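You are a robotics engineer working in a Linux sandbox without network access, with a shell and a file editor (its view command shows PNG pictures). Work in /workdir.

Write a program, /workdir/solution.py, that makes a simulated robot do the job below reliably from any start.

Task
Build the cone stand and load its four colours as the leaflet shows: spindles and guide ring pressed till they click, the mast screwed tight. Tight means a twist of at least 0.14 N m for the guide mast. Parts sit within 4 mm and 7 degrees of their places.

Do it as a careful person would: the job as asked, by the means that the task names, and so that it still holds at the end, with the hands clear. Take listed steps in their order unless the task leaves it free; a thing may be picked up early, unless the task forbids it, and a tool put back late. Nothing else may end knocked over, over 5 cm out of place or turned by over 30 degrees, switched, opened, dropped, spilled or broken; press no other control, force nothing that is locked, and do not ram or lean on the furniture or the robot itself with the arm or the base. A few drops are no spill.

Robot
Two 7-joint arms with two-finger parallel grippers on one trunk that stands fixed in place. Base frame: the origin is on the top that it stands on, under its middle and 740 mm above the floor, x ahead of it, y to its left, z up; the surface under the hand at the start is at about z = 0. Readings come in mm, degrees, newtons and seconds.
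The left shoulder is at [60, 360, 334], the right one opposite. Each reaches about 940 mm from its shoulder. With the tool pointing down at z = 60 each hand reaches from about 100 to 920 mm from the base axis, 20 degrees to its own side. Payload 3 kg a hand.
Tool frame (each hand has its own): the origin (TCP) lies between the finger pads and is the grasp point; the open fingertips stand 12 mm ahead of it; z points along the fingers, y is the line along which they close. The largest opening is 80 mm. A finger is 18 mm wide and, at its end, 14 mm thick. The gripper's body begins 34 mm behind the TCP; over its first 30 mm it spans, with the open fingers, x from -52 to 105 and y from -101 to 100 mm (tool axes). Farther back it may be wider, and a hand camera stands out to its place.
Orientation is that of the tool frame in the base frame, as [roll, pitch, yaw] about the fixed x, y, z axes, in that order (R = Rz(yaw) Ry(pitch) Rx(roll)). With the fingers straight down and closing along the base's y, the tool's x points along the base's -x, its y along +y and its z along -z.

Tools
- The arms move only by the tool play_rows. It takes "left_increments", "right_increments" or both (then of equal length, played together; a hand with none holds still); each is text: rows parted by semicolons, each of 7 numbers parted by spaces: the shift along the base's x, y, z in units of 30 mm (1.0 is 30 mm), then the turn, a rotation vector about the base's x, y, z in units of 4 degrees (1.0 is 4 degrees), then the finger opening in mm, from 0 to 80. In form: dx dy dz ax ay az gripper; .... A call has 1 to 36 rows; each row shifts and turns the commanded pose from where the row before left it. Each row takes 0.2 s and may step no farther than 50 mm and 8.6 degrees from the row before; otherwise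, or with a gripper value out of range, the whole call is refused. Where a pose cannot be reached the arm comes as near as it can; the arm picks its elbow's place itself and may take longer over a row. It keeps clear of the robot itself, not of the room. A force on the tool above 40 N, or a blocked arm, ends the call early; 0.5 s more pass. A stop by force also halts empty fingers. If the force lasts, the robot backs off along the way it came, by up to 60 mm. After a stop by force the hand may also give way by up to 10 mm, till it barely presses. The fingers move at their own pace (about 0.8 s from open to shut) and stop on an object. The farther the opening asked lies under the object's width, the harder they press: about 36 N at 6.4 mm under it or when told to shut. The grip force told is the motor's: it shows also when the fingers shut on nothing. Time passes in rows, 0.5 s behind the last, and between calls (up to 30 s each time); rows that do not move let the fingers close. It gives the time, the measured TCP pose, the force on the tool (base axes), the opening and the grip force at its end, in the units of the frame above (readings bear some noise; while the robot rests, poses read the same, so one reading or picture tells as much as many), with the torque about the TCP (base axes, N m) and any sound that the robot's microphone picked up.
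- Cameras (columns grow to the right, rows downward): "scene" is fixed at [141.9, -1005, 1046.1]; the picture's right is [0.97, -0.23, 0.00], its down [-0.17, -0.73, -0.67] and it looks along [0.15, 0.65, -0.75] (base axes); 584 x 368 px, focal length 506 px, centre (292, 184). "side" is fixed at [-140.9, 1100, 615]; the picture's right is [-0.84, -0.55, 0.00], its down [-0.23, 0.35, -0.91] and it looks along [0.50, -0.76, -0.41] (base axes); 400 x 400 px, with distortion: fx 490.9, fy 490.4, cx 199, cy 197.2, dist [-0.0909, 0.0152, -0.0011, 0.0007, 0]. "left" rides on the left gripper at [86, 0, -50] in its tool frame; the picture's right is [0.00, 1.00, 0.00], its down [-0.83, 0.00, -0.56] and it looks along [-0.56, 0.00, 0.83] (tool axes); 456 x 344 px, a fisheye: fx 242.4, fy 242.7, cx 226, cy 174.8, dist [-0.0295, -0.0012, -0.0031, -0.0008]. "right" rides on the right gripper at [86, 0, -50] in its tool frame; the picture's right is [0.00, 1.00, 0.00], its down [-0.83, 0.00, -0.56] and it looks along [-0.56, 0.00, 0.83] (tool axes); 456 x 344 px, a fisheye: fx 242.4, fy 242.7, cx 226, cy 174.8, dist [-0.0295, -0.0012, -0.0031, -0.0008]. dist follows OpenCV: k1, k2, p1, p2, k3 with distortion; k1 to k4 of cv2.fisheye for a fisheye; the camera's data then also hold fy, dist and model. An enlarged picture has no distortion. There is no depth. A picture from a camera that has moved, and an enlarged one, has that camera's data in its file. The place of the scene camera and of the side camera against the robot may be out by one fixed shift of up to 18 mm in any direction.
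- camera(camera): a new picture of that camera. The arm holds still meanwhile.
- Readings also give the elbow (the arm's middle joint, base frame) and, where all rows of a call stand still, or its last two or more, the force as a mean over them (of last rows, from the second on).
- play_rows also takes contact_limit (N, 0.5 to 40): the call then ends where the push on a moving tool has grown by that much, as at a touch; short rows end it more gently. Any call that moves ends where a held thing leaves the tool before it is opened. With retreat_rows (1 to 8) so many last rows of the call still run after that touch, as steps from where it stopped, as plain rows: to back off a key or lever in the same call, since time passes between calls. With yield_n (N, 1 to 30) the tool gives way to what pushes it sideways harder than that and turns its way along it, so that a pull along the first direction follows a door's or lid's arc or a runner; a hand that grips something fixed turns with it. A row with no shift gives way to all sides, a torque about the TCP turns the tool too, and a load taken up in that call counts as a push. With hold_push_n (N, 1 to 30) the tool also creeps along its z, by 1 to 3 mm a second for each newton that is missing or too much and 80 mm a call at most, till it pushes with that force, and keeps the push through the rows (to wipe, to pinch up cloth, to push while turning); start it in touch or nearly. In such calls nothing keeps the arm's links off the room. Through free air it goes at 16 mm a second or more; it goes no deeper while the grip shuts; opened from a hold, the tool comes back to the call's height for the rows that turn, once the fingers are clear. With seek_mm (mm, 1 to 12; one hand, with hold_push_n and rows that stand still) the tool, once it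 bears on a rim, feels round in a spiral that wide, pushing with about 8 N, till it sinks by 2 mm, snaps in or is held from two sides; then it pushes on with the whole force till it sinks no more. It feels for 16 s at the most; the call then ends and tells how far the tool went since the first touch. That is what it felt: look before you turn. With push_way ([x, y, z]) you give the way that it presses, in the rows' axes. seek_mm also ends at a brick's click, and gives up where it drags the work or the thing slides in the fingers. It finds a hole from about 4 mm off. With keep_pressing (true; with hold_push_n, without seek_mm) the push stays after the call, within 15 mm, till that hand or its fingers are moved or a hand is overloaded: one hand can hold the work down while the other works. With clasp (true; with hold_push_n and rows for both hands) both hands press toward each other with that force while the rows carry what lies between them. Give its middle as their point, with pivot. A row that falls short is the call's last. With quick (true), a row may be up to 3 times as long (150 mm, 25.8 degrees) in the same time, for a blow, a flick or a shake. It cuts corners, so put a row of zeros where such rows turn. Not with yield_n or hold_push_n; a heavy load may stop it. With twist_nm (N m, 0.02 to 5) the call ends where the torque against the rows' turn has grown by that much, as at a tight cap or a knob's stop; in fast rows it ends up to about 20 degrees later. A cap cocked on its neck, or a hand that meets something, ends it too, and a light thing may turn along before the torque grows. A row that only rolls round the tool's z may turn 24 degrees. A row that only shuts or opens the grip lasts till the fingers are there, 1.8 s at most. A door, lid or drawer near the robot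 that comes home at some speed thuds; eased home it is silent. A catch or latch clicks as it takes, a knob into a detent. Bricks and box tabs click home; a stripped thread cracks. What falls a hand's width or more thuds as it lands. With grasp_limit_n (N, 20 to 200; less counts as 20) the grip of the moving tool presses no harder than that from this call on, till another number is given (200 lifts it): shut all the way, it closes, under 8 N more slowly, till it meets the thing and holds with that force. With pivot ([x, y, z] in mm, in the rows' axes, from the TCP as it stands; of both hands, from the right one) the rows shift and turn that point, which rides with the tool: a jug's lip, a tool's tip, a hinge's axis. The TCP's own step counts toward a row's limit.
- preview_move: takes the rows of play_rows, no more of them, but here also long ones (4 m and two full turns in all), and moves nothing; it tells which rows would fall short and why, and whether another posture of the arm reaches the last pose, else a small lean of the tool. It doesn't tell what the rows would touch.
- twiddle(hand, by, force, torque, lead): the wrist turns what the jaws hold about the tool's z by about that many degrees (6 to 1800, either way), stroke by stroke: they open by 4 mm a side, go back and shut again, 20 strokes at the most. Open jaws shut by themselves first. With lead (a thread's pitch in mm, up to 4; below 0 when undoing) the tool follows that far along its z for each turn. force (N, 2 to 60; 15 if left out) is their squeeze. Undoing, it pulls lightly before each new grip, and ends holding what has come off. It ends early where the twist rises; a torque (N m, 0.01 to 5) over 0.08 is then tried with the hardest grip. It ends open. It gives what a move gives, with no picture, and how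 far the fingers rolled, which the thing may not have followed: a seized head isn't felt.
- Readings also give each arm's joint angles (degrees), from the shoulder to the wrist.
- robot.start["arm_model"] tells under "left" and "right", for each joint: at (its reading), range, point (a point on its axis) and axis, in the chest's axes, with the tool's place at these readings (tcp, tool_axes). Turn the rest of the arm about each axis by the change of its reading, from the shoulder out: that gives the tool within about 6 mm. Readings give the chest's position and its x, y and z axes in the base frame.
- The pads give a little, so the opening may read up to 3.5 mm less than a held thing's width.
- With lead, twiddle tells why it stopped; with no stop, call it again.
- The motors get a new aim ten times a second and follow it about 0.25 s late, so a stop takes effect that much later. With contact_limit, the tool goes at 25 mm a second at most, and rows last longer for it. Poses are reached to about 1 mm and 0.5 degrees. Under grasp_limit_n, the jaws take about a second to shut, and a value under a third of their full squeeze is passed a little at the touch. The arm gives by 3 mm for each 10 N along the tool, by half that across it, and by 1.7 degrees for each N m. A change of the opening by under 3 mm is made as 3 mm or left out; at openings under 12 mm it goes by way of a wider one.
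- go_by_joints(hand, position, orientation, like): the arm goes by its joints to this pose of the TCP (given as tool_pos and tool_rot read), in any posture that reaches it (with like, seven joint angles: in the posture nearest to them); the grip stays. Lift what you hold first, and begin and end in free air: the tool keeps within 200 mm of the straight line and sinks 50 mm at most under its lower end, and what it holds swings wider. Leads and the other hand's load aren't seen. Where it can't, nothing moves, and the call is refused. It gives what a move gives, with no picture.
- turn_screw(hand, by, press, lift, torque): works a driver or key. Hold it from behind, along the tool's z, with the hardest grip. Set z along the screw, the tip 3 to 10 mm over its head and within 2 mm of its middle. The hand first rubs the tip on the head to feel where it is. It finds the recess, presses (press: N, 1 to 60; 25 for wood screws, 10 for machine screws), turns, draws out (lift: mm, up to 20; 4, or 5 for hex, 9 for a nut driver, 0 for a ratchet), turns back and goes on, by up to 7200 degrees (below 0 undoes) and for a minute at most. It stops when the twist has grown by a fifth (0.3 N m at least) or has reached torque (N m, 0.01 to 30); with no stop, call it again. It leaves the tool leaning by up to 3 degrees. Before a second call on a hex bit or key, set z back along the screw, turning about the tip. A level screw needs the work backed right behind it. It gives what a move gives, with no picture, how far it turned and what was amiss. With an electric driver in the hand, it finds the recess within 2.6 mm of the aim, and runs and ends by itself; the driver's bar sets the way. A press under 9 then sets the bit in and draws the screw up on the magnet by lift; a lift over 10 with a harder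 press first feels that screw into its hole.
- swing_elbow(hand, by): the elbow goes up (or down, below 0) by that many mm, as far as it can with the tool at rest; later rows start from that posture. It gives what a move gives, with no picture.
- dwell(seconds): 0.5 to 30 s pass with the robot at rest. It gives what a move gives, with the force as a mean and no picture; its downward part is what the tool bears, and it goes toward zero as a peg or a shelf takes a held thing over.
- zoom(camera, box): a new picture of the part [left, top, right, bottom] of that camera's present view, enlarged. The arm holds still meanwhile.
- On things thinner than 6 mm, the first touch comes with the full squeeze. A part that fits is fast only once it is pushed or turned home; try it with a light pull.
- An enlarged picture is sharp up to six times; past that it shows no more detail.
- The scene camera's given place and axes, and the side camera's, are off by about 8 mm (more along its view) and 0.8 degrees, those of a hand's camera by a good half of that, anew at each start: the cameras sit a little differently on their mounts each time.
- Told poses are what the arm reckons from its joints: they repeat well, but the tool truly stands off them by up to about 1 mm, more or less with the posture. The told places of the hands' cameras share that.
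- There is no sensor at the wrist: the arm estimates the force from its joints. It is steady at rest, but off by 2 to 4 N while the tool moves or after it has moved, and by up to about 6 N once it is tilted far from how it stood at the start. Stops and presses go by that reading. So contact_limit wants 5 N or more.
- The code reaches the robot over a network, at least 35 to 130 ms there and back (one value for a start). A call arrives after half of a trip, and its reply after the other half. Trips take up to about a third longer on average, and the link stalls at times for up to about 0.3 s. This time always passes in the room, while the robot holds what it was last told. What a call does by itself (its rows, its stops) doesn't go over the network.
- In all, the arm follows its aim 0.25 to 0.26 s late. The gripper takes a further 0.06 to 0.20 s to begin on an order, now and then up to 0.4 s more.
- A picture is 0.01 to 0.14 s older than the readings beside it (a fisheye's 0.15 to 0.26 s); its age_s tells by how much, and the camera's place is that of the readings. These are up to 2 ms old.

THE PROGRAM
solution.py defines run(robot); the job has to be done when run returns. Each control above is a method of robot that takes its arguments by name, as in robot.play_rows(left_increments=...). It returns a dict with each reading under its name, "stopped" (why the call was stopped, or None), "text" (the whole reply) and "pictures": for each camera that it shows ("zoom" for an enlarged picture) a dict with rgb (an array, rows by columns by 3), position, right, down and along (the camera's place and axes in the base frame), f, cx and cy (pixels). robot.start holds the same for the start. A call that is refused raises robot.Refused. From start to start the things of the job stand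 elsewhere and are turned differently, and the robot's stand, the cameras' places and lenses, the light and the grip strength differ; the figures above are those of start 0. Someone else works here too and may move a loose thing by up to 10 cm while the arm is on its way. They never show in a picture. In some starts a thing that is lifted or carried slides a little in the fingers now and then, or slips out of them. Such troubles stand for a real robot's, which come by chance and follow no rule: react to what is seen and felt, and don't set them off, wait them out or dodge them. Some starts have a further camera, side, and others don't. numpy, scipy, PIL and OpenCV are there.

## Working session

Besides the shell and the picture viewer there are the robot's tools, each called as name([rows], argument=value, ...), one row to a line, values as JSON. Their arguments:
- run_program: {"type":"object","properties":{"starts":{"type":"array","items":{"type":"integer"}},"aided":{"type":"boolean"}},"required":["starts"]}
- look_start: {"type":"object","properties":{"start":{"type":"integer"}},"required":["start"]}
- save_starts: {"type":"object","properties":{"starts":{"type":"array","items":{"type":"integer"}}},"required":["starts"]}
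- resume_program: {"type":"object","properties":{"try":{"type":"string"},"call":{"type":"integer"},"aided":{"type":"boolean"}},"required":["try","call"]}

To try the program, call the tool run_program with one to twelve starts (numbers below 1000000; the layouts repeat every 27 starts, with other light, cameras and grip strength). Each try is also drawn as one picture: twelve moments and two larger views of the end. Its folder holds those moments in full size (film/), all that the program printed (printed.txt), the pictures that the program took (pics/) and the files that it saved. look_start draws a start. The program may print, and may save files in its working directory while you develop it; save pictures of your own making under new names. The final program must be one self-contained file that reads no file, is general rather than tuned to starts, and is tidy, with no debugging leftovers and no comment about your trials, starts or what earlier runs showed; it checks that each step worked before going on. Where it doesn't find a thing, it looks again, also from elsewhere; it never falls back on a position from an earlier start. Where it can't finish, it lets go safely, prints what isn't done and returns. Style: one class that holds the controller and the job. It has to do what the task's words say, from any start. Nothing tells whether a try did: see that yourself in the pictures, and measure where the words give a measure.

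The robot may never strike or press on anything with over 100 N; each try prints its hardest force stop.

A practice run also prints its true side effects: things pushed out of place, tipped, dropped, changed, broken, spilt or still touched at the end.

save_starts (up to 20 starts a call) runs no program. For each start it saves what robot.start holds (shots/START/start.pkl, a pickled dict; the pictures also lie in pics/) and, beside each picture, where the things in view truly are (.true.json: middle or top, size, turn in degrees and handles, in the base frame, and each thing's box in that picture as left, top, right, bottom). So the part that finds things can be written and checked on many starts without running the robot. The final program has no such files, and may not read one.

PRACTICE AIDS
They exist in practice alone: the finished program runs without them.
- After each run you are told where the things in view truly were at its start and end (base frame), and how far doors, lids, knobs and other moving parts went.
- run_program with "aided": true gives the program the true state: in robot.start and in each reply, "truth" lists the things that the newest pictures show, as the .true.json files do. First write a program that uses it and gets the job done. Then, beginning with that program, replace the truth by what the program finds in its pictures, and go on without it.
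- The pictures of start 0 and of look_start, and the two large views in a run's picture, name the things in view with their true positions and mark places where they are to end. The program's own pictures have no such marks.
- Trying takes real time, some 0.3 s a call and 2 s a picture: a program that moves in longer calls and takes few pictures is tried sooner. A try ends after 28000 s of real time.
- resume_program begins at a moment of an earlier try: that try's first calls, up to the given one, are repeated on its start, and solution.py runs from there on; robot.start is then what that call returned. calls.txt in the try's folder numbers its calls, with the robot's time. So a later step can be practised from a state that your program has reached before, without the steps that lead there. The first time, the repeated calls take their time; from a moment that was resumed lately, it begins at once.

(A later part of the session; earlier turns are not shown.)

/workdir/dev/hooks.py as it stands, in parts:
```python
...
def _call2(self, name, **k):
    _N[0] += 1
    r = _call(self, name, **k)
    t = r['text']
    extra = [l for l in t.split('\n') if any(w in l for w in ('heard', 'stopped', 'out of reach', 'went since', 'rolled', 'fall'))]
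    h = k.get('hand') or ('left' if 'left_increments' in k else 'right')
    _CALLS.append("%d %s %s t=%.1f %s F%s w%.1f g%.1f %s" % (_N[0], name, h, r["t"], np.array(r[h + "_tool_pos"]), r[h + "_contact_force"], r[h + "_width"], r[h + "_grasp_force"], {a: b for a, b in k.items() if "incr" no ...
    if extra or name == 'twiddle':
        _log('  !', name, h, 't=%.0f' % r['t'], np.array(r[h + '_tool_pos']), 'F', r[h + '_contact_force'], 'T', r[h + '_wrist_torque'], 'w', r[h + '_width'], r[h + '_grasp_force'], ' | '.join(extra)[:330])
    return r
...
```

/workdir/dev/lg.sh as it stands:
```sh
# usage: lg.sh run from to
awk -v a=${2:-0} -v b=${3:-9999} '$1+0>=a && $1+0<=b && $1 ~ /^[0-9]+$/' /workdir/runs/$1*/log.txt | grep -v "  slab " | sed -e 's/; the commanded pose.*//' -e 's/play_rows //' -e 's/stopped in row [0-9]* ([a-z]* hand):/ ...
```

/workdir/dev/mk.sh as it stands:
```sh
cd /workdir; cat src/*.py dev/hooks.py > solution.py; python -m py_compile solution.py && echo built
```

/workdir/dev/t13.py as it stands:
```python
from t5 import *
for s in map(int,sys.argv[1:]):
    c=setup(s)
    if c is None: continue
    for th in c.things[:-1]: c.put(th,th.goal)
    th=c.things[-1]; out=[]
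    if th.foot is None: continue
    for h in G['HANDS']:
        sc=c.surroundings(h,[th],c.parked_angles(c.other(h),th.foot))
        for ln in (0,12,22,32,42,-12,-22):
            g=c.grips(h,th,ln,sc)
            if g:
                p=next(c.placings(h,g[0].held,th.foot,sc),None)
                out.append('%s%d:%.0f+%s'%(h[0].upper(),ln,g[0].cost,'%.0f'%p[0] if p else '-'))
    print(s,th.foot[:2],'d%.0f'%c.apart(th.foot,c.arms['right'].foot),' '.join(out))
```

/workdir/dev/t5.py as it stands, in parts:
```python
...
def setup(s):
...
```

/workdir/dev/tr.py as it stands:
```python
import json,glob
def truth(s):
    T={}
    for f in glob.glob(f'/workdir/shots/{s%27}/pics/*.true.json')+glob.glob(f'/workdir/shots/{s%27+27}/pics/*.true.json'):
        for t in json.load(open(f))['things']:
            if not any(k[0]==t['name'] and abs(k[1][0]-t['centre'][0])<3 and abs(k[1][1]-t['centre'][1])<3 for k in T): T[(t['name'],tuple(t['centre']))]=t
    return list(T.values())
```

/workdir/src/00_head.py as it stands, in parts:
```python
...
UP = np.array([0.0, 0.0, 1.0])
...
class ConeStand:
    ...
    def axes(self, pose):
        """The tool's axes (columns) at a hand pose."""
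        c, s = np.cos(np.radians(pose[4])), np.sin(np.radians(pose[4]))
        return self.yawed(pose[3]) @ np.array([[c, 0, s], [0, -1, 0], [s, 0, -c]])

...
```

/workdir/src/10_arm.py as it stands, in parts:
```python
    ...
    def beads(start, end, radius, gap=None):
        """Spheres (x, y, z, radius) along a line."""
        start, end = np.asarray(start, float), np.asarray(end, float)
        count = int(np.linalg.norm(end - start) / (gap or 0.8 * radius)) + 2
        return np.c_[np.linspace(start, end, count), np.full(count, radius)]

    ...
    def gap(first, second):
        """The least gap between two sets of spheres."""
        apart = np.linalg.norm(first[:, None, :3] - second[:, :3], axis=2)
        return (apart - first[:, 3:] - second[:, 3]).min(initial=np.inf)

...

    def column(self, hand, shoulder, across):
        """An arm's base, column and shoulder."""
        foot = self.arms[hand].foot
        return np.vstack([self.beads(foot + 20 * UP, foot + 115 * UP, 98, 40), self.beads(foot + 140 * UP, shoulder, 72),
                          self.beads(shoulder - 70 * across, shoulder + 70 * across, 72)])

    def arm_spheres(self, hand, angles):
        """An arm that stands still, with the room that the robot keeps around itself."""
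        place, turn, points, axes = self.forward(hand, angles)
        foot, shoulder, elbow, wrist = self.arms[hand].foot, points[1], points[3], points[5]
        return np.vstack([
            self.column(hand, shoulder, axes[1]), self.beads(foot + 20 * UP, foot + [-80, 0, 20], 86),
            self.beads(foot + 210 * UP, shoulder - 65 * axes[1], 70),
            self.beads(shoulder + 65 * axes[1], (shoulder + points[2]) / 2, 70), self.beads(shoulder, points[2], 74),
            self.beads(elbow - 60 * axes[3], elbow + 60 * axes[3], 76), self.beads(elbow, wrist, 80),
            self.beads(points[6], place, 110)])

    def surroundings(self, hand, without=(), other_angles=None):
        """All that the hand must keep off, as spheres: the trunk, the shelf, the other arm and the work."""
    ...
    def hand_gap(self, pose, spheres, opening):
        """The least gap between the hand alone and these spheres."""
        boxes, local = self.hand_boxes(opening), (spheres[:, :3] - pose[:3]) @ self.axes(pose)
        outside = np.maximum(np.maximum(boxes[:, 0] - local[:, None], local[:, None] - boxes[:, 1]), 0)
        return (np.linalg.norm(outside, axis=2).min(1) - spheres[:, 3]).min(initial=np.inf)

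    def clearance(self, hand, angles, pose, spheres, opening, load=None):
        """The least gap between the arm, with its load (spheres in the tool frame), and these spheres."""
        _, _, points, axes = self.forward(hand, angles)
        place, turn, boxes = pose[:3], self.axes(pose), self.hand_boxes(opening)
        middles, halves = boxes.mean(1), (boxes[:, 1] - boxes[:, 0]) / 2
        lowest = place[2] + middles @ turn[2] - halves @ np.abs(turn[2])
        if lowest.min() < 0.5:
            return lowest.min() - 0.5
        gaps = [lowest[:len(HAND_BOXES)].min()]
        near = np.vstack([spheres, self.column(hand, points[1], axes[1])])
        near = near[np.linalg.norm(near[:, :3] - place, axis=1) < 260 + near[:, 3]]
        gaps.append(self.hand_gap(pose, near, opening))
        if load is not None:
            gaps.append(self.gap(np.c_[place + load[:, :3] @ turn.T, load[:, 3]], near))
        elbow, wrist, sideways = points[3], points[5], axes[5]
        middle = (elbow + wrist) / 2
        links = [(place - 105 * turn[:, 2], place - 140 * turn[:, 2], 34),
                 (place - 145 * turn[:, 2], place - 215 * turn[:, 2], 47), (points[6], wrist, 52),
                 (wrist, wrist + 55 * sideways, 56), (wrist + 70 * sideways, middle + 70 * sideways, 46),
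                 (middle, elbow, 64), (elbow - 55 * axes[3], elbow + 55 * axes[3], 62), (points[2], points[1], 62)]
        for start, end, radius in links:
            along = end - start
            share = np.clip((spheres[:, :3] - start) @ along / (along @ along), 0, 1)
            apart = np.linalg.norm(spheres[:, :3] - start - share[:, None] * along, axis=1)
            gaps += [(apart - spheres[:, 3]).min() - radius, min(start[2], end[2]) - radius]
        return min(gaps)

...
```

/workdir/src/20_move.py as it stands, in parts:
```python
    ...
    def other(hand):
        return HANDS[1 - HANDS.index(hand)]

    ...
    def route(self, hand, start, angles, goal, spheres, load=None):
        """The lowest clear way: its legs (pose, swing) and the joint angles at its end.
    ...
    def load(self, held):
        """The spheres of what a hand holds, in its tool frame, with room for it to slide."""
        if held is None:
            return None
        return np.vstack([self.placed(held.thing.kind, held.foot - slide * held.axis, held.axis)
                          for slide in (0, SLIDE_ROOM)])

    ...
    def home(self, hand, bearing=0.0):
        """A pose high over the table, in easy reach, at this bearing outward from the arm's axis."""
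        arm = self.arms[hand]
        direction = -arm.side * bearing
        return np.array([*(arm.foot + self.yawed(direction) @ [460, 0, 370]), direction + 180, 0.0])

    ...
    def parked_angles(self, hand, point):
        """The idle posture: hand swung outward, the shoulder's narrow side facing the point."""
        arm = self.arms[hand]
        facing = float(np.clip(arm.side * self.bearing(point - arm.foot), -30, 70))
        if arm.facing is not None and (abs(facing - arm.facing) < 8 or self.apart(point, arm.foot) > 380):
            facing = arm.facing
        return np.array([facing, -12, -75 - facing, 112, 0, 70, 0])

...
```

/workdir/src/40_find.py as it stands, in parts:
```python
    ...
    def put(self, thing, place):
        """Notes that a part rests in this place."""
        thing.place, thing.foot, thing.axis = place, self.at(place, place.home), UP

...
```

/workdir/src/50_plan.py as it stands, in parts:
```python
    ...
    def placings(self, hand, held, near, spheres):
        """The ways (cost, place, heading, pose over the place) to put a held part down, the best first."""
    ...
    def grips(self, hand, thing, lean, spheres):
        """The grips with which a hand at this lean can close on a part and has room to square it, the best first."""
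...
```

```bash
cd /workdir; cat > /tmp/e.py <<'E'
import sys; sys.path.insert(0,'dev'); from ed import sub
sub('10_arm.py','''    def column(self, hand, shoulder, across):
        """An arm's base, column and shoulder."""
        foot = self.arms[hand].foot
        return np.vstack([self.beads(foot + 20 * UP, foot + 115 * UP, 98, 40), self.beads(foot + 140 * UP, shoulder, 72),
''','''    def column(self, hand, shoulder, across, base=82):
        """An arm's base, column and shoulder."""
        foot = self.arms[hand].foot
        return np.vstack([self.beads(foot + 20 * UP, foot + 115 * UP, base, 40), self.beads(foot + 140 * UP, shoulder, 72),
''')
sub('10_arm.py','self.column(hand, shoulder, axes[1]), self.beads(foot + 20','self.column(hand, shoulder, axes[1], 98), self.beads(foot + 20')
E
python /tmp/e.py; cd dev; python t5.py 9; cd ..; sh dev/mk.sh; grep -n "hold_push" -A3 runs/023_start14/all.txt | head -40 | cut -c1-200
```

```text
9 mR0 sR12 sR-12 sR12 sR-12 pR12 pL32 pL0 pL0 cL0 cL0 cL0 cL0 FAIL ring [ 202. -391.    0.] 43
builtgrep: runs/023_start14/all.txt: No such file or directory
```

```bash
cd /workdir/dev; python t13.py 9; python t23.py 9 | grep ^42; cat > t24.py <<'E'
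from t5 import *
s=int(sys.argv[1]); c=setup(s)
for th in c.things[:-1]: c.put(th,th.goal)
th=c.things[-1]; h='right'
sc=c.surroundings(h,[th],c.parked_angles(c.other(h),th.foot))
for g in c.grips(h,th,42,sc)[:4]:
    print(g.heading,g.over,g.angles,g.cost)
    tgt=next(c.placings(h,g.held,th.foot,sc))[3]
    print(c.route(h,g.over,g.angles,c.home(h),sc)[0] is not None, c.route(h,g.over,g.angles,tgt,sc,c.load(g.held))[0] is not None, c.clearance(h,g.angles,g.over,sc,44,c.load(g.held)))
E
python t24.py 9
```

```text
9 [ 202. -391.] d145 R42:16+7 L42:163+6 L-12:154+3 L-22:139+4
42 120 [-27.  14.   0. 171.  36.  38.  -4.] col 20 all 16 scene 243
42 135 [-23.  14.   0. 170.  24.  39.  -2.] col 13 all 13 scene 222
42 150 [-18.  14.   0. 169.  13.  39.  -1.] col 11 all 11 scene 205
42 165 [-13.  14.   0. 169.   2.  39.  -0.] col 14 all 14 scene 195
42 180 [ -8.  14.  -0. 169.  -9.  39.   1.] col 12 all 12 scene 183
42 195 [ -3.  14.  -0. 169. -20.  39.   2.] col 12 all 12 scene 177
42 210 [  1.  14.  -0. 170. -32.  38.   3.] col 17 all 16 scene 162
42 225 [  5.  14.   0. 172. -44.  38.   5.] col 9 all 9 scene 164
165 [ 204. -392.  120.  165.   42.] [-13. -14.  -0. 173.   1.  63.   1.] 15.89696556694739
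True False -9.687049236384993
180 [ 204. -391.  120.  180.   42.] [ -8. -14.   1. 173.  -5.  63.  -3.] 20.749152651785135
True False -9.687049236384965
195 [ 204. -390.   70.  195.   42.] [ -3.  -1.   2. 173. -15.  50.  -3.] 30.58382315652666
False False -9.703148943578768
165 [ 204. -392.  120.  165.   42.] [-13. -14.  -0. 173.   1.  63.   1.] 30.89696556694739
True False -9.687049236384993
```

```bash
cd /workdir; cat > /tmp/e.py <<'E'
import sys; sys.path.insert(0,'dev'); from ed import sub
sub('10_arm.py','''        near = np.vstack([spheres, self.column(hand, points[1], axes[1])])
        near = near[np.linalg.norm(near[:, :3] - place, axis=1) < 260 + near[:, 3]]
        gaps.append(self.hand_gap(pose, near, opening))
        if load is not None:
            gaps.append(self.gap(np.c_[place + load[:, :3] @ turn.T, load[:, 3]], near))
''','''        near = spheres[np.linalg.norm(spheres[:, :3] - place, axis=1) < 260 + spheres[:, 3]]
        column = self.column(hand, points[1], axes[1])
        gaps.append(self.hand_gap(pose, np.vstack([near, column]), opening))
        if load is not None:
            carried = np.c_[place + load[:, :3] @ turn.T, load[:, 3]]
            gaps += [self.gap(carried, near), self.gap(carried, column) + 14]
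''')
E
python /tmp/e.py; cd dev; python t24.py 9; python t5.py 9; cd ..; sh dev/mk.sh
```

```text
165 [ 204. -392.  120.  165.   42.] [-13. -14.  -0. 173.   1.  63.   1.] 15.89696556694739
True True 4.312950763615007
180 [ 204. -391.  120.  180.   42.] [ -8. -14.   1. 173.  -5.  63.  -3.] 20.749152651785135
True True 4.312950763615035
195 [ 204. -390.   70.  195.   42.] [ -3.  -1.   2. 173. -15.  50.  -3.] 30.58382315652666
False False 4.296851056421232
165 [ 204. -392.  120.  165.   42.] [-13. -14.  -0. 173.   1.  63.   1.] 30.89696556694739
True True 4.312950763615007
9 mR0 sR12 sR-12 sR12 sR-12 pR12 pL32 pL0 pL0 cL0 cL0 cL0 cL0 rR42 [ 202. -391.] c16 40
built
```

run_program(starts=[9,14,16,18,24,25], aided=true)

```text
start 9: the program ran to its end; ended at 8 s after 6 calls; force stops 0; side effects: none; picture: runs/025_start9/film.png
truly, at the start (base frame, mm): cone stand base middle [358.0, -19.0, 8.0], turned -93.0 degrees; felt pad middle [292.0, 304.0, 5.0], turned -74.0 degrees; red embroidery cone middle [421.0, -186.0, 50.0], turned -89.0 degrees; felt pad middle [303.0, 418.0, 5.0], turned -55.0 degrees; yellow embroidery cone middle [181.0, -213.0, 50.0], turned -123.0 degrees; felt pad middle [437.0, 311.0, 5.0], turned -109.0 degrees; green embroidery cone middle [471.0, -285.0, 50.0], turned -77.0 degrees; felt pad middle [421.0, 427.0, 5.0], turned -113.0 degrees; blue embroidery cone middle [276.0, -176.0, 50.0], turned -90.0 degrees; cone spindle middle [285.0, 214.0, 52.0], turned -103.0 degrees; cone spindle middle [334.0, 203.0, 52.0], turned -103.0 degrees; cone spindle middle [383.0, 192.0, 52.0], turned -103.0 degrees; cone spindle middle [431.0, 180.0, 52.0], turned -103.0 degrees; guide mast middle [480.0, 169.0,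 95.0], turned -103.0 degrees; guide ring middle [202.0, -391.0, 13.0], turned -92.0 degrees; cone stand leaflet middle [654.0, -13.0, 133.0], turned -87.0 degrees
truly, at the end (base frame, mm): cone stand base middle [358.0, -19.0, 8.0], turned -93.0 degrees; felt pad middle [292.0, 304.0, 5.0], turned -74.0 degrees; red embroidery cone middle [421.0, -186.0, 50.0], turned -89.0 degrees; felt pad middle [303.0, 418.0, 5.0], turned -55.0 degrees; yellow embroidery cone middle [181.0, -213.0, 50.0], turned -123.0 degrees; felt pad middle [437.0, 311.0, 5.0], turned -109.0 degrees; green embroidery cone middle [471.0, -285.0, 50.0], turned -77.0 degrees; felt pad middle [421.0, 427.0, 5.0], turned -113.0 degrees; blue embroidery cone middle [276.0, -176.0, 50.0], turned -90.0 degrees; cone spindle middle [285.0, 214.0, 52.0], turned -103.0 degrees; cone spindle middle [334.0, 203.0, 52.0], turned -103.0 degrees; cone spindle middle [383.0, 192.0, 52.0], turned -103.0 degrees; cone spindle middle [431.0, 180.0, 52.0], turned -103.0 degrees; guide mast middle [480.0, 169.0, 95.0], turned -103.0 degrees; guide ring middle [202.0, -391.0, 13.0], turned -92.0 degrees; spindle block middle [383.0, 192.0, 10.0], turned -103.0 degrees
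[h + "_grasp_force"], {a: b for a, b in k.items() if "incr" not in a and a not in ("hand", "like")}))
                                                                             ~^^^^^
KeyError: 't'

start 14: the program ran to its end; ended at 8 s after 6 calls; force stops 0; side effects: none; picture: runs/025_start14/film.png
truly, at the start (base frame, mm): cone stand base middle [335.0, 12.0, 8.0], turned -103.0 degrees; felt pad middle [295.0, 301.0, 5.0], turned -92.0 degrees; red embroidery cone middle [365.0, -157.0, 50.0], turned -84.0 degrees; felt pad middle [192.0, 284.0, 5.0], turned -96.0 degrees; yellow embroidery cone middle [179.0, -284.0, 50.0], turned -126.0 degrees; felt pad middle [373.0, 299.0, 5.0], turned -90.0 degrees; green embroidery cone middle [367.0, -239.0, 50.0], turned -69.0 degrees; felt pad middle [478.0, 419.0, 5.0], turned -59.0 degrees; blue embroidery cone middle [273.0, -193.0, 50.0], turned -101.0 degrees; cone spindle middle [206.0, 201.0, 52.0], turned -92.0 degrees; cone spindle middle [255.0, 199.0, 52.0], turned -92.0 degrees; cone spindle middle [305.0, 197.0, 52.0], turned -92.0 degrees; cone spindle middle [355.0, 195.0, 52.0], turned -92.0 degrees; guide mast middle [405.0, 193.0, 95.0], turned -92.0 degrees; guide ring middle [468.0, -398.0, 13.0], turned -83.0 degrees; cone stand leaflet middle [632.0, 87.0, 133.0], turned -82.0 degrees
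truly, at the end (base frame, mm): cone stand base middle [335.0, 12.0, 8.0], turned -103.0 degrees; felt pad middle [295.0, 301.0, 5.0], turned -92.0 degrees; red embroidery cone middle [365.0, -157.0, 50.0], turned -84.0 degrees; felt pad middle [192.0, 284.0, 5.0], turned -96.0 degrees; yellow embroidery cone middle [179.0, -284.0, 50.0], turned -126.0 degrees; felt pad middle [373.0, 299.0, 5.0], turned -90.0 degrees; green embroidery cone middle [367.0, -239.0, 50.0], turned -69.0 degrees; felt pad middle [478.0, 419.0, 5.0], turned -59.0 degrees; blue embroidery cone middle [273.0, -193.0, 50.0], turned -101.0 degrees; cone spindle middle [206.0, 201.0, 52.0], turned -92.0 degrees; cone spindle middle [255.0, 199.0, 52.0], turned -92.0 degrees; cone spindle middle [305.0, 197.0, 52.0], turned -92.0 degrees; cone spindle middle [355.0, 195.0, 52.0], turned -92.0 degrees; guide mast middle [405.0, 193.0, 95.0], turned -92.0 degrees; guide ring middle [468.0, -398.0, 13.0], turned -83.0 degrees; spindle block middle [305.0, 197.0, 10.0], turned -92.0 degrees
[h + "_grasp_force"], {a: b for a, b in k.items() if "incr" not in a and a not in ("hand", "like")}))
                                                                             ~^^^^^
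KeyError: 't'

start 16: the program ran to its end; ended at 9 s after 6 calls; force stops 0; side effects: none; picture: runs/025_start16/film.png
truly, at the start (base frame, mm): cone stand base middle [336.0, 37.0, 8.0], turned -90.0 degrees; felt pad middle [275.0, 294.0, 5.0], turned -97.0 degrees; red embroidery cone middle [419.0, -174.0, 50.0], turned -115.0 degrees; felt pad middle [257.0, 425.0, 5.0], turned -93.0 degrees; yellow embroidery cone middle [320.0, -270.0, 50.0], turned -99.0 degrees; felt pad middle [440.0, 308.0, 5.0], turned -99.0 degrees; green embroidery cone middle [419.0, -275.0, 50.0], turned -87.0 degrees; felt pad middle [352.0, 322.0, 5.0], turned -88.0 degrees; blue embroidery cone middle [227.0, -176.0, 50.0], turned -91.0 degrees; cone spindle middle [242.0, 186.0, 52.0], turned -83.0 degrees; cone spindle middle [292.0, 192.0, 52.0], turned -83.0 degrees; cone spindle middle [341.0, 199.0, 52.0], turned -83.0 degrees; cone spindle middle [391.0, 205.0, 52.0], turned -83.0 degrees; guide mast middle [440.0, 212.0, 95.0], turned -83.0 degrees; guide ring middle [291.0, -452.0, 13.0], turned -119.0 degrees; cone stand leaflet middle [615.0, -80.0, 133.0], turned -82.0 degrees
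truly, at the end (base frame, mm): cone stand base middle [336.0, 37.0, 8.0], turned -90.0 degrees; felt pad middle [275.0, 294.0, 5.0], turned -97.0 degrees; red embroidery cone middle [419.0, -174.0, 50.0], turned -115.0 degrees; felt pad middle [257.0, 425.0, 5.0], turned -93.0 degrees; yellow embroidery cone middle [320.0, -270.0, 50.0], turned -99.0 degrees; felt pad middle [440.0, 308.0, 5.0], turned -99.0 degrees; green embroidery cone middle [419.0, -275.0, 50.0], turned -87.0 degrees; felt pad middle [352.0, 322.0, 5.0], turned -88.0 degrees; blue embroidery cone middle [227.0, -176.0, 50.0], turned -91.0 degrees; cone spindle middle [242.0, 186.0, 52.0], turned -83.0 degrees; cone spindle middle [292.0, 192.0, 52.0], turned -83.0 degrees; cone spindle middle [341.0, 199.0, 52.0], turned -83.0 degrees; cone spindle middle [391.0, 205.0, 52.0], turned -83.0 degrees; guide mast middle [440.0, 212.0, 95.0], turned -83.0 degrees; guide ring middle [291.0, -452.0, 13.0], turned -119.0 degrees; spindle block middle [341.0, 199.0, 10.0], turned -83.0 degrees
[h + "_grasp_force"], {a: b for a, b in k.items() if "incr" not in a and a not in ("hand", "like")}))
                                                                             ~^^^^^
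KeyError: 't'

start 18: the program ran to its end; ended at 9 s after 6 calls; force stops 0; side effects: none; picture: runs/025_start18/film.png
truly, at the start (base frame, mm): cone stand base middle [345.0, 55.0, 8.0], turned -77.0 degrees; felt pad middle [223.0, 368.0, 5.0], turned -88.0 degrees; red embroidery cone middle [385.0, -142.0, 50.0], turned -84.0 degrees; felt pad middle [302.0, 462.0, 5.0], turned -106.0 degrees; yellow embroidery cone middle [179.0, -228.0, 50.0], turned -90.0 degrees; felt pad middle [482.0, 341.0, 5.0], turned -96.0 degrees; green embroidery cone middle [350.0, -224.0, 50.0], turned -74.0 degrees; felt pad middle [379.0, 362.0, 5.0], turned -92.0 degrees; blue embroidery cone middle [255.0, -116.0, 50.0], turned -59.0 degrees; cone spindle middle [172.0, 225.0, 52.0], turned -91.0 degrees; cone spindle middle [222.0, 225.0, 52.0], turned -91.0 degrees; cone spindle middle [272.0, 224.0, 52.0], turned -91.0 degrees; cone spindle middle [322.0, 224.0, 52.0], turned -91.0 degrees; guide mast middle [372.0, 223.0, 95.0], turned -91.0 degrees; guide ring middle [330.0, -394.0, 13.0], turned -65.0 degrees; cone stand leaflet middle [631.0, 64.0, 133.0], turned -100.0 degrees
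truly, at the end (base frame, mm): cone stand base middle [345.0, 55.0, 8.0], turned -77.0 degrees; felt pad middle [223.0, 368.0, 5.0], turned -88.0 degrees; red embroidery cone middle [385.0, -142.0, 50.0], turned -84.0 degrees; felt pad middle [302.0, 462.0, 5.0], turned -106.0 degrees; yellow embroidery cone middle [179.0, -228.0, 50.0], turned -90.0 degrees; felt pad middle [482.0, 341.0, 5.0], turned -96.0 degrees; green embroidery cone middle [350.0, -224.0, 50.0], turned -74.0 degrees; felt pad middle [379.0, 362.0, 5.0], turned -92.0 degrees; blue embroidery cone middle [255.0, -116.0, 50.0], turned -59.0 degrees; cone spindle middle [172.0, 225.0, 52.0], turned -91.0 degrees; cone spindle middle [222.0, 225.0, 52.0], turned -91.0 degrees; cone spindle middle [272.0, 224.0, 52.0], turned -91.0 degrees; cone spindle middle [322.0, 224.0, 52.0], turned -91.0 degrees; guide mast middle [372.0, 223.0, 95.0], turned -91.0 degrees; guide ring middle [330.0, -394.0, 13.0], turned -65.0 degrees; spindle block middle [272.0, 224.0, 10.0], turned -91.0 degrees
[h + "_grasp_force"], {a: b for a, b in k.items() if "incr" not in a and a not in ("hand", "like")}))
                                                                             ~^^^^^
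KeyError: 't'

start 24: the program ran to its end; ended at 9 s after 6 calls; force stops 0; side effects: none; picture: runs/025_start24/film.png
truly, at the start (base frame, mm): cone stand base middle [302.0, 32.0, 8.0], turned -94.0 degrees; felt pad middle [206.0, 312.0, 5.0], turned -90.0 degrees; red embroidery cone middle [412.0, -187.0, 50.0], turned -117.0 degrees; felt pad middle [253.0, 412.0, 5.0], turned -110.0 degrees; yellow embroidery cone middle [201.0, -171.0, 50.0], turned -103.0 degrees; felt pad middle [396.0, 299.0, 5.0], turned -106.0 degrees; green embroidery cone middle [310.0, -239.0, 50.0], turned -90.0 degrees; felt pad middle [492.0, 293.0, 5.0], turned -96.0 degrees; blue embroidery cone middle [283.0, -146.0, 50.0], turned -94.0 degrees; cone spindle middle [205.0, 186.0, 52.0], turned -84.0 degrees; cone spindle middle [255.0, 191.0, 52.0], turned -84.0 degrees; cone spindle middle [305.0, 196.0, 52.0], turned -84.0 degrees; cone spindle middle [354.0, 202.0, 52.0], turned -84.0 degrees; guide mast middle [404.0, 207.0, 95.0], turned -84.0 degrees; guide ring middle [270.0, -371.0, 13.0], turned -88.0 degrees; cone stand leaflet middle [663.0, 69.0, 133.0], turned -90.0 degrees
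truly, at the end (base frame, mm): cone stand base middle [302.0, 32.0, 8.0], turned -94.0 degrees; felt pad middle [206.0, 312.0, 5.0], turned -90.0 degrees; red embroidery cone middle [412.0, -187.0, 50.0], turned -117.0 degrees; felt pad middle [253.0, 412.0, 5.0], turned -110.0 degrees; yellow embroidery cone middle [201.0, -171.0, 50.0], turned -103.0 degrees; felt pad middle [396.0, 299.0, 5.0], turned -106.0 degrees; green embroidery cone middle [310.0, -239.0, 50.0], turned -90.0 degrees; felt pad middle [492.0, 293.0, 5.0], turned -96.0 degrees; blue embroidery cone middle [283.0, -146.0, 50.0], turned -94.0 degrees; cone spindle middle [205.0, 186.0, 52.0], turned -84.0 degrees; cone spindle middle [255.0, 191.0, 52.0], turned -84.0 degrees; cone spindle middle [305.0, 196.0, 52.0], turned -84.0 degrees; cone spindle middle [354.0, 202.0, 52.0], turned -84.0 degrees; guide mast middle [404.0, 207.0, 95.0], turned -84.0 degrees; guide ring middle [270.0, -371.0, 13.0], turned -88.0 degrees; spindle block middle [305.0, 196.0, 10.0], turned -84.0 degrees
[h + "_grasp_force"], {a: b for a, b in k.items() if "incr" not in a and a not in ("hand", "like")}))
                                                                             ~^^^^^
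KeyError: 't'

start 25: the program ran to its end; ended at 9 s after 6 calls; force stops 0; side effects: none; picture: runs/025_start25/film.png
truly, at the start (base frame, mm): cone stand base middle [373.0, 37.0, 8.0], turned -92.0 degrees; felt pad middle [201.0, 305.0, 5.0], turned -112.0 degrees; red embroidery cone middle [447.0, -123.0, 50.0], turned -107.0 degrees; felt pad middle [300.0, 380.0, 5.0], turned -118.0 degrees; yellow embroidery cone middle [312.0, -267.0, 50.0], turned -79.0 degrees; felt pad middle [517.0, 278.0, 5.0], turned -62.0 degrees; green embroidery cone middle [411.0, -255.0, 50.0], turned -127.0 degrees; felt pad middle [478.0, 393.0, 5.0], turned -80.0 degrees; blue embroidery cone middle [269.0, -178.0, 50.0], turned -64.0 degrees; cone spindle middle [225.0, 207.0, 52.0], turned -87.0 degrees; cone spindle middle [275.0, 210.0, 52.0], turned -87.0 degrees; cone spindle middle [324.0, 212.0, 52.0], turned -87.0 degrees; cone spindle middle [374.0, 215.0, 52.0], turned -87.0 degrees; guide mast middle [424.0, 217.0, 95.0], turned -87.0 degrees; guide ring middle [325.0, -418.0, 13.0], turned -86.0 degrees; cone stand leaflet middle [644.0, -54.0, 133.0], turned -77.0 degrees
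truly, at the end (base frame, mm): cone stand base middle [373.0, 37.0, 8.0], turned -92.0 degrees; felt pad middle [201.0, 305.0, 5.0], turned -112.0 degrees; red embroidery cone middle [447.0, -123.0, 50.0], turned -107.0 degrees; felt pad middle [300.0, 380.0, 5.0], turned -118.0 degrees; yellow embroidery cone middle [312.0, -267.0, 50.0], turned -79.0 degrees; felt pad middle [517.0, 278.0, 5.0], turned -62.0 degrees; green embroidery cone middle [411.0, -255.0, 50.0], turned -127.0 degrees; felt pad middle [478.0, 393.0, 5.0], turned -80.0 degrees; blue embroidery cone middle [269.0, -178.0, 50.0], turned -64.0 degrees; cone spindle middle [225.0, 207.0, 52.0], turned -87.0 degrees; cone spindle middle [275.0, 210.0, 52.0], turned -87.0 degrees; cone spindle middle [324.0, 212.0, 52.0], turned -87.0 degrees; cone spindle middle [374.0, 215.0, 52.0], turned -87.0 degrees; guide mast middle [424.0, 217.0, 95.0], turned -87.0 degrees; guide ring middle [325.0, -418.0, 13.0], turned -86.0 degrees; spindle block middle [324.0, 212.0, 10.0], turned -87.0 degrees
[h + "_grasp_force"], {a: b for a, b in k.items() if "incr" not in a and a not in ("hand", "like")}))
                                                                             ~^^^^^
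KeyError: 't'
```

```bash
cd /workdir; sed -i 's|    _CALLS.append("%d %s %s t=%.1f %s F%s w%.1f g%.1f %s" % (_N\[0\], name, h, r\["t"\], np.array(r\[h + "_tool_pos"\]), r\[h + "_contact_force"\], r\[h + "_width"\], r\[h + "_grasp_force"\],|    S = self.state\n    _CALLS.append("%d %s %s t=%.1f %s F%s w%.1f g%.1f %s" % (_N[0], name, h, S["t"], np.array(S[h + "_tool_pos"]), S[h + "_contact_force"], S[h + "_width"], S[h + "_grasp_force"],|' dev/hooks.py; grep -n "_CALLS.append" -B1 dev/hooks.py | cut -c1-200; sh dev/mk.sh
```

```text
16-    S = self.state
17:    _CALLS.append("%d %s %s t=%.1f %s F%s w%.1f g%.1f %s" % (_N[0], name, h, S["t"], np.array(S[h + "_tool_pos"]), S[h + "_contact_force"], S[h + "_width"], S[h + "_grasp_force"], {a: b for a, b in
built
```

run_program(starts=[9], aided=true)

```text
start 9: the program ran to its end; ended at 1000 s after 515 calls; force stops 0; side effects: none; picture: runs/026_start9/film.png
truly, at the start (base frame, mm): cone stand base middle [358.0, -19.0, 8.0], turned -93.0 degrees; felt pad middle [292.0, 304.0, 5.0], turned -74.0 degrees; red embroidery cone middle [421.0, -186.0, 50.0], turned -89.0 degrees; felt pad middle [303.0, 418.0, 5.0], turned -55.0 degrees; yellow embroidery cone middle [181.0, -213.0, 50.0], turned -123.0 degrees; felt pad middle [437.0, 311.0, 5.0], turned -109.0 degrees; green embroidery cone middle [471.0, -285.0, 50.0], turned -77.0 degrees; felt pad middle [421.0, 427.0, 5.0], turned -113.0 degrees; blue embroidery cone middle [276.0, -176.0, 50.0], turned -90.0 degrees; cone spindle middle [285.0, 214.0, 52.0], turned -103.0 degrees; cone spindle middle [334.0, 203.0, 52.0], turned -103.0 degrees; cone spindle middle [383.0, 192.0, 52.0], turned -103.0 degrees; cone spindle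 middle [431.0, 180.0, 52.0], turned -103.0 degrees; guide mast middle [480.0, 169.0, 95.0], turned -103.0 degrees; guide ring middle [202.0, -391.0, 13.0], turned -92.0 degrees; cone stand leaflet middle [654.0, -13.0, 133.0], turned -87.0 degrees
truly, at the end (base frame, mm): cone stand base middle [359.0, -18.0, 8.0], turned -93.0 degrees; felt pad middle [306.0, -65.0, 20.0], turned -123.0 degrees; red embroidery cone middle [412.0, 28.0, 74.0], turned -32.0 degrees; felt pad middle [412.0, 29.0, 20.0], turned -78.0 degrees; yellow embroidery cone middle [407.0, -71.0, 74.0], turned -112.0 degrees; felt pad middle [311.0, 34.0, 20.0], turned -156.0 degrees; green embroidery cone middle [311.0, 35.0, 74.0], turned -35.0 degrees; felt pad middle [406.0, -71.0, 20.0], turned 152.0 degrees; blue embroidery cone middle [306.0, -65.0, 74.0], turned -108.0 degrees; cone spindle middle [306.0, -65.0, 47.0], turned -138.0 degrees; cone spindle middle [311.0, 35.0, 47.0], turned 101.0 degrees; cone spindle middle [406.0, -71.0, 47.0], turned -169.0 degrees; cone spindle middle [411.0, 29.0, 47.0], turned -79.0 degrees; guide mast middle [359.0, -18.0, 90.0], turned -126.0 degrees; guide ring middle [202.0, -391.0, 13.0], turned -92.0 degrees; spindle block middle [383.0, 191.0, 10.0], turned -103.0 degrees
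Trying again: the guide mast slipped out of the right hand
Trying again: no hand can get at the guide ring
Trying again: no hand can get at the guide ring
Trying again: no hand can get at the guide ring
Trying again: no hand can get at the guide ring
Trying again: no hand can get at the guide ring
Trying again: no hand can get at the guide ring
Trying again: no hand can get at the guide ring
Trying again: no hand can get at the guide ring
Trying again: no hand can get at the guide ring
Trying again: no hand can get at the guide ring
Trying again: no hand can get at the guide ring
Trying again: no hand can get at the guide ring
Stopping: too many attempts at one step
Not done: guide ring
```

```bash
cd /workdir; W=200 sh dev/lg.sh 026_start9 0 120; W=200 sh dev/lg.sh 026_start9 480 600 | head -20; grep -n "hold_push" -A3 runs/026_start9/all.txt | head -24 | cut -c1-200; cat dev/t19.py
```

```text
 8 survey [354.3 -16.5 -3.1] [379. 193.2 168.1] [556.2 -15.1 2.3] ['red', 'yellow', 'green', 'blue'] []
 40 cal left [-3.2 1.2 0.6 0.2 0.2 0.6] [358.3 -20. -3.3]
 77 cal right [ 1.2 -1.3 -2.7 0.7 -0.5 0.1] [358.4 -20.1 -3.2]
 77 GRIP guide mast [476.9 172.6 9. ] right 228 0 148 c0 t=140
 82 close [480.7 168. 9. ] 0.85 true-est [-0.7 1. 0. ] tilt 0/0
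 86 picked 23.5 36.1
 89 hold mast [ -1.1 -0.1 153.1] -0.2 0.73 true-est [-0.7 0.9 0.7] tilt 0/0 w 23.5 35.4
 89 to plate [0. 0.] 0.0 [221.8 -0.2]
 90 ! right t=162 [364. -11.6 201.2] F [-1.3, -0.7, -0.3] T [0.02, -0.12, -0.23] w 0.0 27.9 the held thing left the tool
 91 TROUBLE lose the guide mast slipped out of the right hand fit 0.73
107 FOUND guide mast [398.2 39.7 28.3] [-0.43, -0.9, -0.05] None 0.56 true-est [-4.1 0.8 2.2] tilt 89/93
107 GRIP guide mast [398.2 39.7 28.3] [-0.43, -0.9, -0.05] left 79 32 118 c51 t=181
481 seat fit [-0.4 0.9 1.2] 0.81 true-est [0.8 1.6 0. ] tilt 0/0
481 GRIP blue cone [ 273.1 -172.7 0. ] left 105 0 76 c0 t=910
489 close [ 276.7 -176.9 0. ] 0.75 true-est [-0.7 0.9 0. ] tilt 0/0
493 picked 41.4 35.8
496 hold cone [ 1.3 0.8 77.4] 0.0 0.75 true-est [ 0.2 -0.2 -0.7] tilt 0/0 w 41.4 35.8
496 to plate [-50. -50.] 0.0 [87.5 0. ]
497 off pose left [-0.2 0. -2.2 0. 0. ] [0.0, -0.7, 0.2] [ 68.4 20. -0.5 121. 0.4 39. -7.1]
503 hold cone [ 1.5 1. 77.8] -0.3 0.78 true-est [-0.3 -0.2 -0.6] tilt 0/0 w 41.4 35.9
505 set down [306.8 -65.5 24.1]
509 seat fit [-0.2 0.1 1. ] 0.80 true-est [-0.6 0.2 0. ] tilt 0/0
509 TROUBLE choose_grip no hand can get at the guide ring fit 0.80
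510 TROUBLE choose_grip no hand can get at the guide ring fit 0.80
511 TROUBLE choose_grip no hand can get at the guide ring fit 0.80
511 TROUBLE choose_grip no hand can get at the guide ring fit 0.80
511 TROUBLE choose_grip no hand can get at the guide ring fit 0.80
511 TROUBLE choose_grip no hand can get at the guide ring fit 0.80
511 TROUBLE choose_grip no hand can get at the guide ring fit 0.80
511 TROUBLE choose_grip no hand can get at the guide ring fit 0.80
511 TROUBLE choose_grip no hand can get at the guide ring fit 0.80
511 TROUBLE choose_grip no hand can get at the guide ring fit 0.80
185:185 play_rows left t=431.7 [412.6  28.5  64.5] F[-5.3, 5.6, 22.0] w13.2 g35.9 {'hold_push_n': 22, 'push_way': [0, 0, -1]}
186-186 play_rows left t=433.5 [412.5  28.6  64.4] F[-1.6, 0.0, 0.8] w36.3 g0.1 {}
187-187 play_rows left t=435.5 [411.   28.4 127.7] F[-0.1, 0.7, 0.5] w36.3 g0.1 {}
188-188 play_rows left t=436.4 [412.7  28.7 135.2] F[0.0, -0.1, -1.2] w36.3 g0.1 {}
--
215:215 play_rows left t=472.1 [405.4 -73.   64.6] F[-3.9, 3.2, 20.7] w13.2 g35.9 {'hold_push_n': 22, 'push_way': [0, 0, -1]}
216-216 play_rows left t=473.9 [405.4 -73.   64.5] F[0.1, 0.1, 0.4] w36.3 g0.1 {}
217-217 play_rows left t=475.9 [405.1 -70.3 124.7] F[-0.3, -1.1, -0.9] w36.3 g0.1 {}
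218-218 play_rows left t=476.8 [405.5 -72.7 135.7] F[-1.4, -0.5, 0.4] w36.3 g0.1 {}
--
246:246 play_rows left t=516.3 [309.7  34.4  64.9] F[-6.1, 3.7, 22.0] w13.2 g36.2 {'hold_push_n': 22, 'push_way': [0, 0, -1]}
247-247 play_rows left t=518.3 [309.5  34.6  64.8] F[-0.2, -1.1, 1.8] w36.3 g0.1 {}
248-248 play_rows left t=520.2 [310.6  34.7 127.7] F[0.5, 0.3, 0.4] w36.3 g0.0 {}
249-249 play_rows left t=521.2 [309.5  34.5 135.8] F[-0.4, -1.5, -0.7] w36.3 g0.0 {}
--
285:285 play_rows right t=588.5 [301.9 -68.   64. ] F[-0.3, -0.4, 22.3] w13.2 g36.0 {'hold_push_n': 22, 'push_way': [0, 0, -1]}
286-286 play_rows right t=590.7 [302.8 -67.4  64.1] F[0.2, -1.2, 0.4] w36.3 g0.0 {}
287-287 play_rows right t=592.7 [301.4 -68.8 128. ] F[-1.5, 0.1, -0.7] w36.3 g0.0 {}
288-288 play_rows right t=593.6 [302.3 -67.  135. ] F[-1.2, -0.9, -0.4] w36.3 g0.0 {}
import sys,itertools; sys.path.insert(0,'dev')
from off import *
d=loadrun(sys.argv[1]); e=at(d,int(sys.argv[2])); c,v=restore(d,e); hand=e['hand']
held=c.arms[hand].held; held.thing=[t for t in c.things if t.name==held.thing.name and t.foot is None][0]
c.arms[hand].opening=0
pose=c.pose(hand); sp=c.surroundings(hand); print(pose,held.foot,c.joints(hand),c.slabs)
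print([(t.name,t.foot) for t in c.things if t.foot is not None])
print(len(c.free_spots(hand,held.thing,pose,106)))
for cost,place,heading,over in c.placings(hand,held,pose,sp):
    print(round(cost),place.slab,np.array(place.point),over,c.route(hand,pose,c.joints(hand),over,sp,c.load(held))[0] is not None)
part=G['PARTS'][held.thing.kind]; (height,tilt),half=part['lying'],86
for spot in c.free_spots(hand,held.thing,pose,half+20):
    r=[]
    for heading in range(0,360,30):
        outward=-c.yawed(heading)[:,0]
        again=np.array([*(spot+(148-half)*outward)[:2],height+12,heading,42.])
        r.append(c.cost(hand,held.thing,c.raised(again,100),again,sp,46)[0])
    print(spot[:2],np.round(r))
```

```bash
cd /workdir; W=180 sh dev/lg.sh 026_start9 108 186; cat dev/t15.py
```

```text
121 close [399.8 34. 28.3] 0.64 true-est [-0.3 3.6 2.2] tilt 89/93
125 picked 9.5 35.9
128 hold mast [101.2 0.2 67.3] -60.3 0.81 true-est [0.1 2.4 1.5] tilt 89/92 w 9.5 35.6
128 to plate [0. 0.] 0.0 [ 56.8 -60.3]
134 hold mast [103.3 0.9 67.2] -60.0 0.81 true-est [-0. 0.9 -1.2] tilt 4/1 w 9.5 35.6
135 pin hole [0. 0. 0.] tip 0.81 [103.3 0.9 67.2]
138 ! left t=252 [361. -10.9 139.3] F [0.2, -1.2, 3.0] T [0.27, -0.2, -0.22] w 9.5 35.9 TOUCH
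142 ! left t=257 [361.4 -12.5 133.7] F [-1.7, -3.8, 2.6] T [0.05, -0.26, 0.02] w 9.5 36.1 TOUCH
143 ! left t=258 [361.5 -12.5 133.7] F [-2.0, -4.1, 4.0] T [0.22, -0.4, 0.03] w 9.2 35.5 TOUCH
143 set down [358.7 -18.5 10.6]
145 GRIP guide mast [358.5 -16.9 4. ] left 131 0 148 c12 t=262
150 close [361.5 -21.1 4. ] 0.59 true-est [-2.5 3.1 5. ] tilt 0/0
154 picked 23.3 35.9
155 ! twiddle left t=297 [358.1 -18.4 154. ] F [0.3, -0.1, 0.8] T [-0.17, -0.04, -0.17] w 37.6 0.0 fingers rolled: 360.0
157 ! twiddle left t=361 [358.2 -17.5 155.3] F [-0.1, -1.0, 0.6] T [-0.01, -0.11, -0.03] w 37.6 0.0 fingers rolled: 950.0
158 ! twiddle left t=396 [358.1 -17.1 155.4] F [-0.9, -1.0, 0.1] T [0.04, -0.23, -0.05] w 37.4 0.1 fingers rolled: 184.0 | stopped: the twist at the wrist rose to the torque asked 
162 seat fit [-0.6 0.9 0.7] 0.76 true-est [-0.4 1.3 0. ] tilt 0/0
162 GRIP spindle [432. 179.1 10. ] left 512 12 56 c0 t=400
168 close [431.8 179.8 10. ] 0.71 true-est [-0.8 0.2 0. ] tilt 0/0
172 picked 13.2 36.2
175 hold spindle [-11.6 -0.3 58.6] 11.3 0.81 true-est [-1.2 1.1 -0.5] tilt 0/1 w 13.2 36.0
175 to plate [50. 50.] 0.0 [176.6 11.3]
179 hold spindle [-12.3 -0.6 59.6] 10.5 0.82 true-est [-2.2 0.8 1.4] tilt 0/1 w 13.2 36.1
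180 pin hole [0.2 0.1 0. ] tip 0.81 [-12.2 -0.5 59.6]
184 set down [411.9 28.2 7.3]
185 ! left t=432 [412.6 28.5 64.5] F [-5.3, 5.6, 22.0] T [0.0, -0.13, -0.02] w 13.2 35.9 heard: snap
185 pressed [413.3 28.1 3.7]
from t5 import *
kind=sys.argv[1]; rng=np.random.default_rng(int(sys.argv[2]))
for k in range(int(sys.argv[3])):
    s=int(rng.integers(27)); c=setup(s)
    if c is None: continue
    idx=[i for i,t in enumerate(c.things) if t.kind==kind]; i=int(rng.choice(idx)); th=c.things[i]
    if th.foot is None: continue
    a=th.foot.copy(); b=c.at(th.goal,0)
    for t in c.things[:i]: c.put(t,t.goal)
    th.place=None; th.foot=None
    P=G['PARTS'][kind]; hgt,tl=P['lying']; half=P['outline'][-1][1]/2
    sp=np.vstack([c.standing(),c.slab_spheres()])
    for _ in range(200):
        m=a+(b-a)*rng.random()+rng.normal(0,50,3); be=rng.random()*360; ax=c.yawed(be)@[np.sin(np.radians(tl)),0,np.cos(np.radians(tl))]
        f=m-half*ax; f[2]=hgt
        ends=np.array([f,f+2*half*ax]); g=[c.ground(e[None]) for e in ends]
        if g[0]==g[1]==15: f[2]+=15
        own=c.placed(kind,f,ax); d=np.linalg.norm(own[:,None,:3]-sp[:,:3],axis=2)-own[:,3:]-sp[:,3]
        if d.min()>-1.5: break
    if len(sys.argv)>4 and str(k) not in sys.argv[4].split(','): continue
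    th.foot,th.axis=f,ax; c.arms['left'].facing=0.; out=[]; t0=time.time(); desc='%d %s b%.0f'%(s,f+half*ax,be)
    for step in range(4):
        try: g=c.choose_grip(th)
        except c.Trouble as e: out.append('FAIL'); break
        d=dest(c,g); pl=d[1]
        out.append('%s%d/%d>%s%s(%.0f)'%(g.hand[0].upper(),g.lean,g.along,pl.slab,'~' if pl.tilt else '',d[3][4]))
        if pl is th.goal: break
        if len(sys.argv)>5 and step==1:
            print('at',th.foot,c.bearing(th.axis),'free',c.empty_holes('block'),c.slabs['block'])
            for h in G['HANDS']:
                sc=c.surroundings(h,[th],c.parked_angles(c.other(h),th.foot))
                for ln in (42,):
                    for gg in c.grips(h,th,ln,sc)[:3]:
                        p=next(c.placings(h,gg.held,th.foot,sc),None)
                        print('  ',h,ln,round(gg.heading),gg.along,round(gg.cost),p and (round(p[0]),p[1].slab,p[1].tilt,p[3]),p and [c.route(h,gg.over,gg.angles,goal,sc,load)[0] is not None for goal,load in ((c.home(h),None),(p[3],c.load(gg.held)))])
            h='left' if th.foot[1]>0 else 'right'; sc=c.surroundings(h,[th],c.parked_angles(c.other(h),th.foot)); gg=c.grips(h,th,42,sc)[0]
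            print(gg.over,gg.angles,c.stand_off(h,gg.over,300.),c.solve(h,c.stand_off(h,gg.over,300.)))
            sw=c.sweep
            def sw2(hand,poses,angles,*a):
                r=sw(hand,poses,angles,*a); print('    sweep',poses[0],poses[-1],'%.0f'%r[0],r[1]); return r
            p=next(c.placings(h,gg.held,th.foot,sc)); print(p); c.sweep=sw2; c.route(h,gg.over,gg.angles,p[3],sc,c.load(gg.held))
            break
        if pl.slab=='block': c.put(th,pl)
        else:
            last=c.place_poses(g.held,pl,d[2])[1]; th.foot,th.axis=c.carried(g.held,last[:3],c.axes(last))
            if not pl.tilt: th.axis=UP
    print(desc,' '.join(out),'%.0fs'%(time.time()-t0),flush=True)
```

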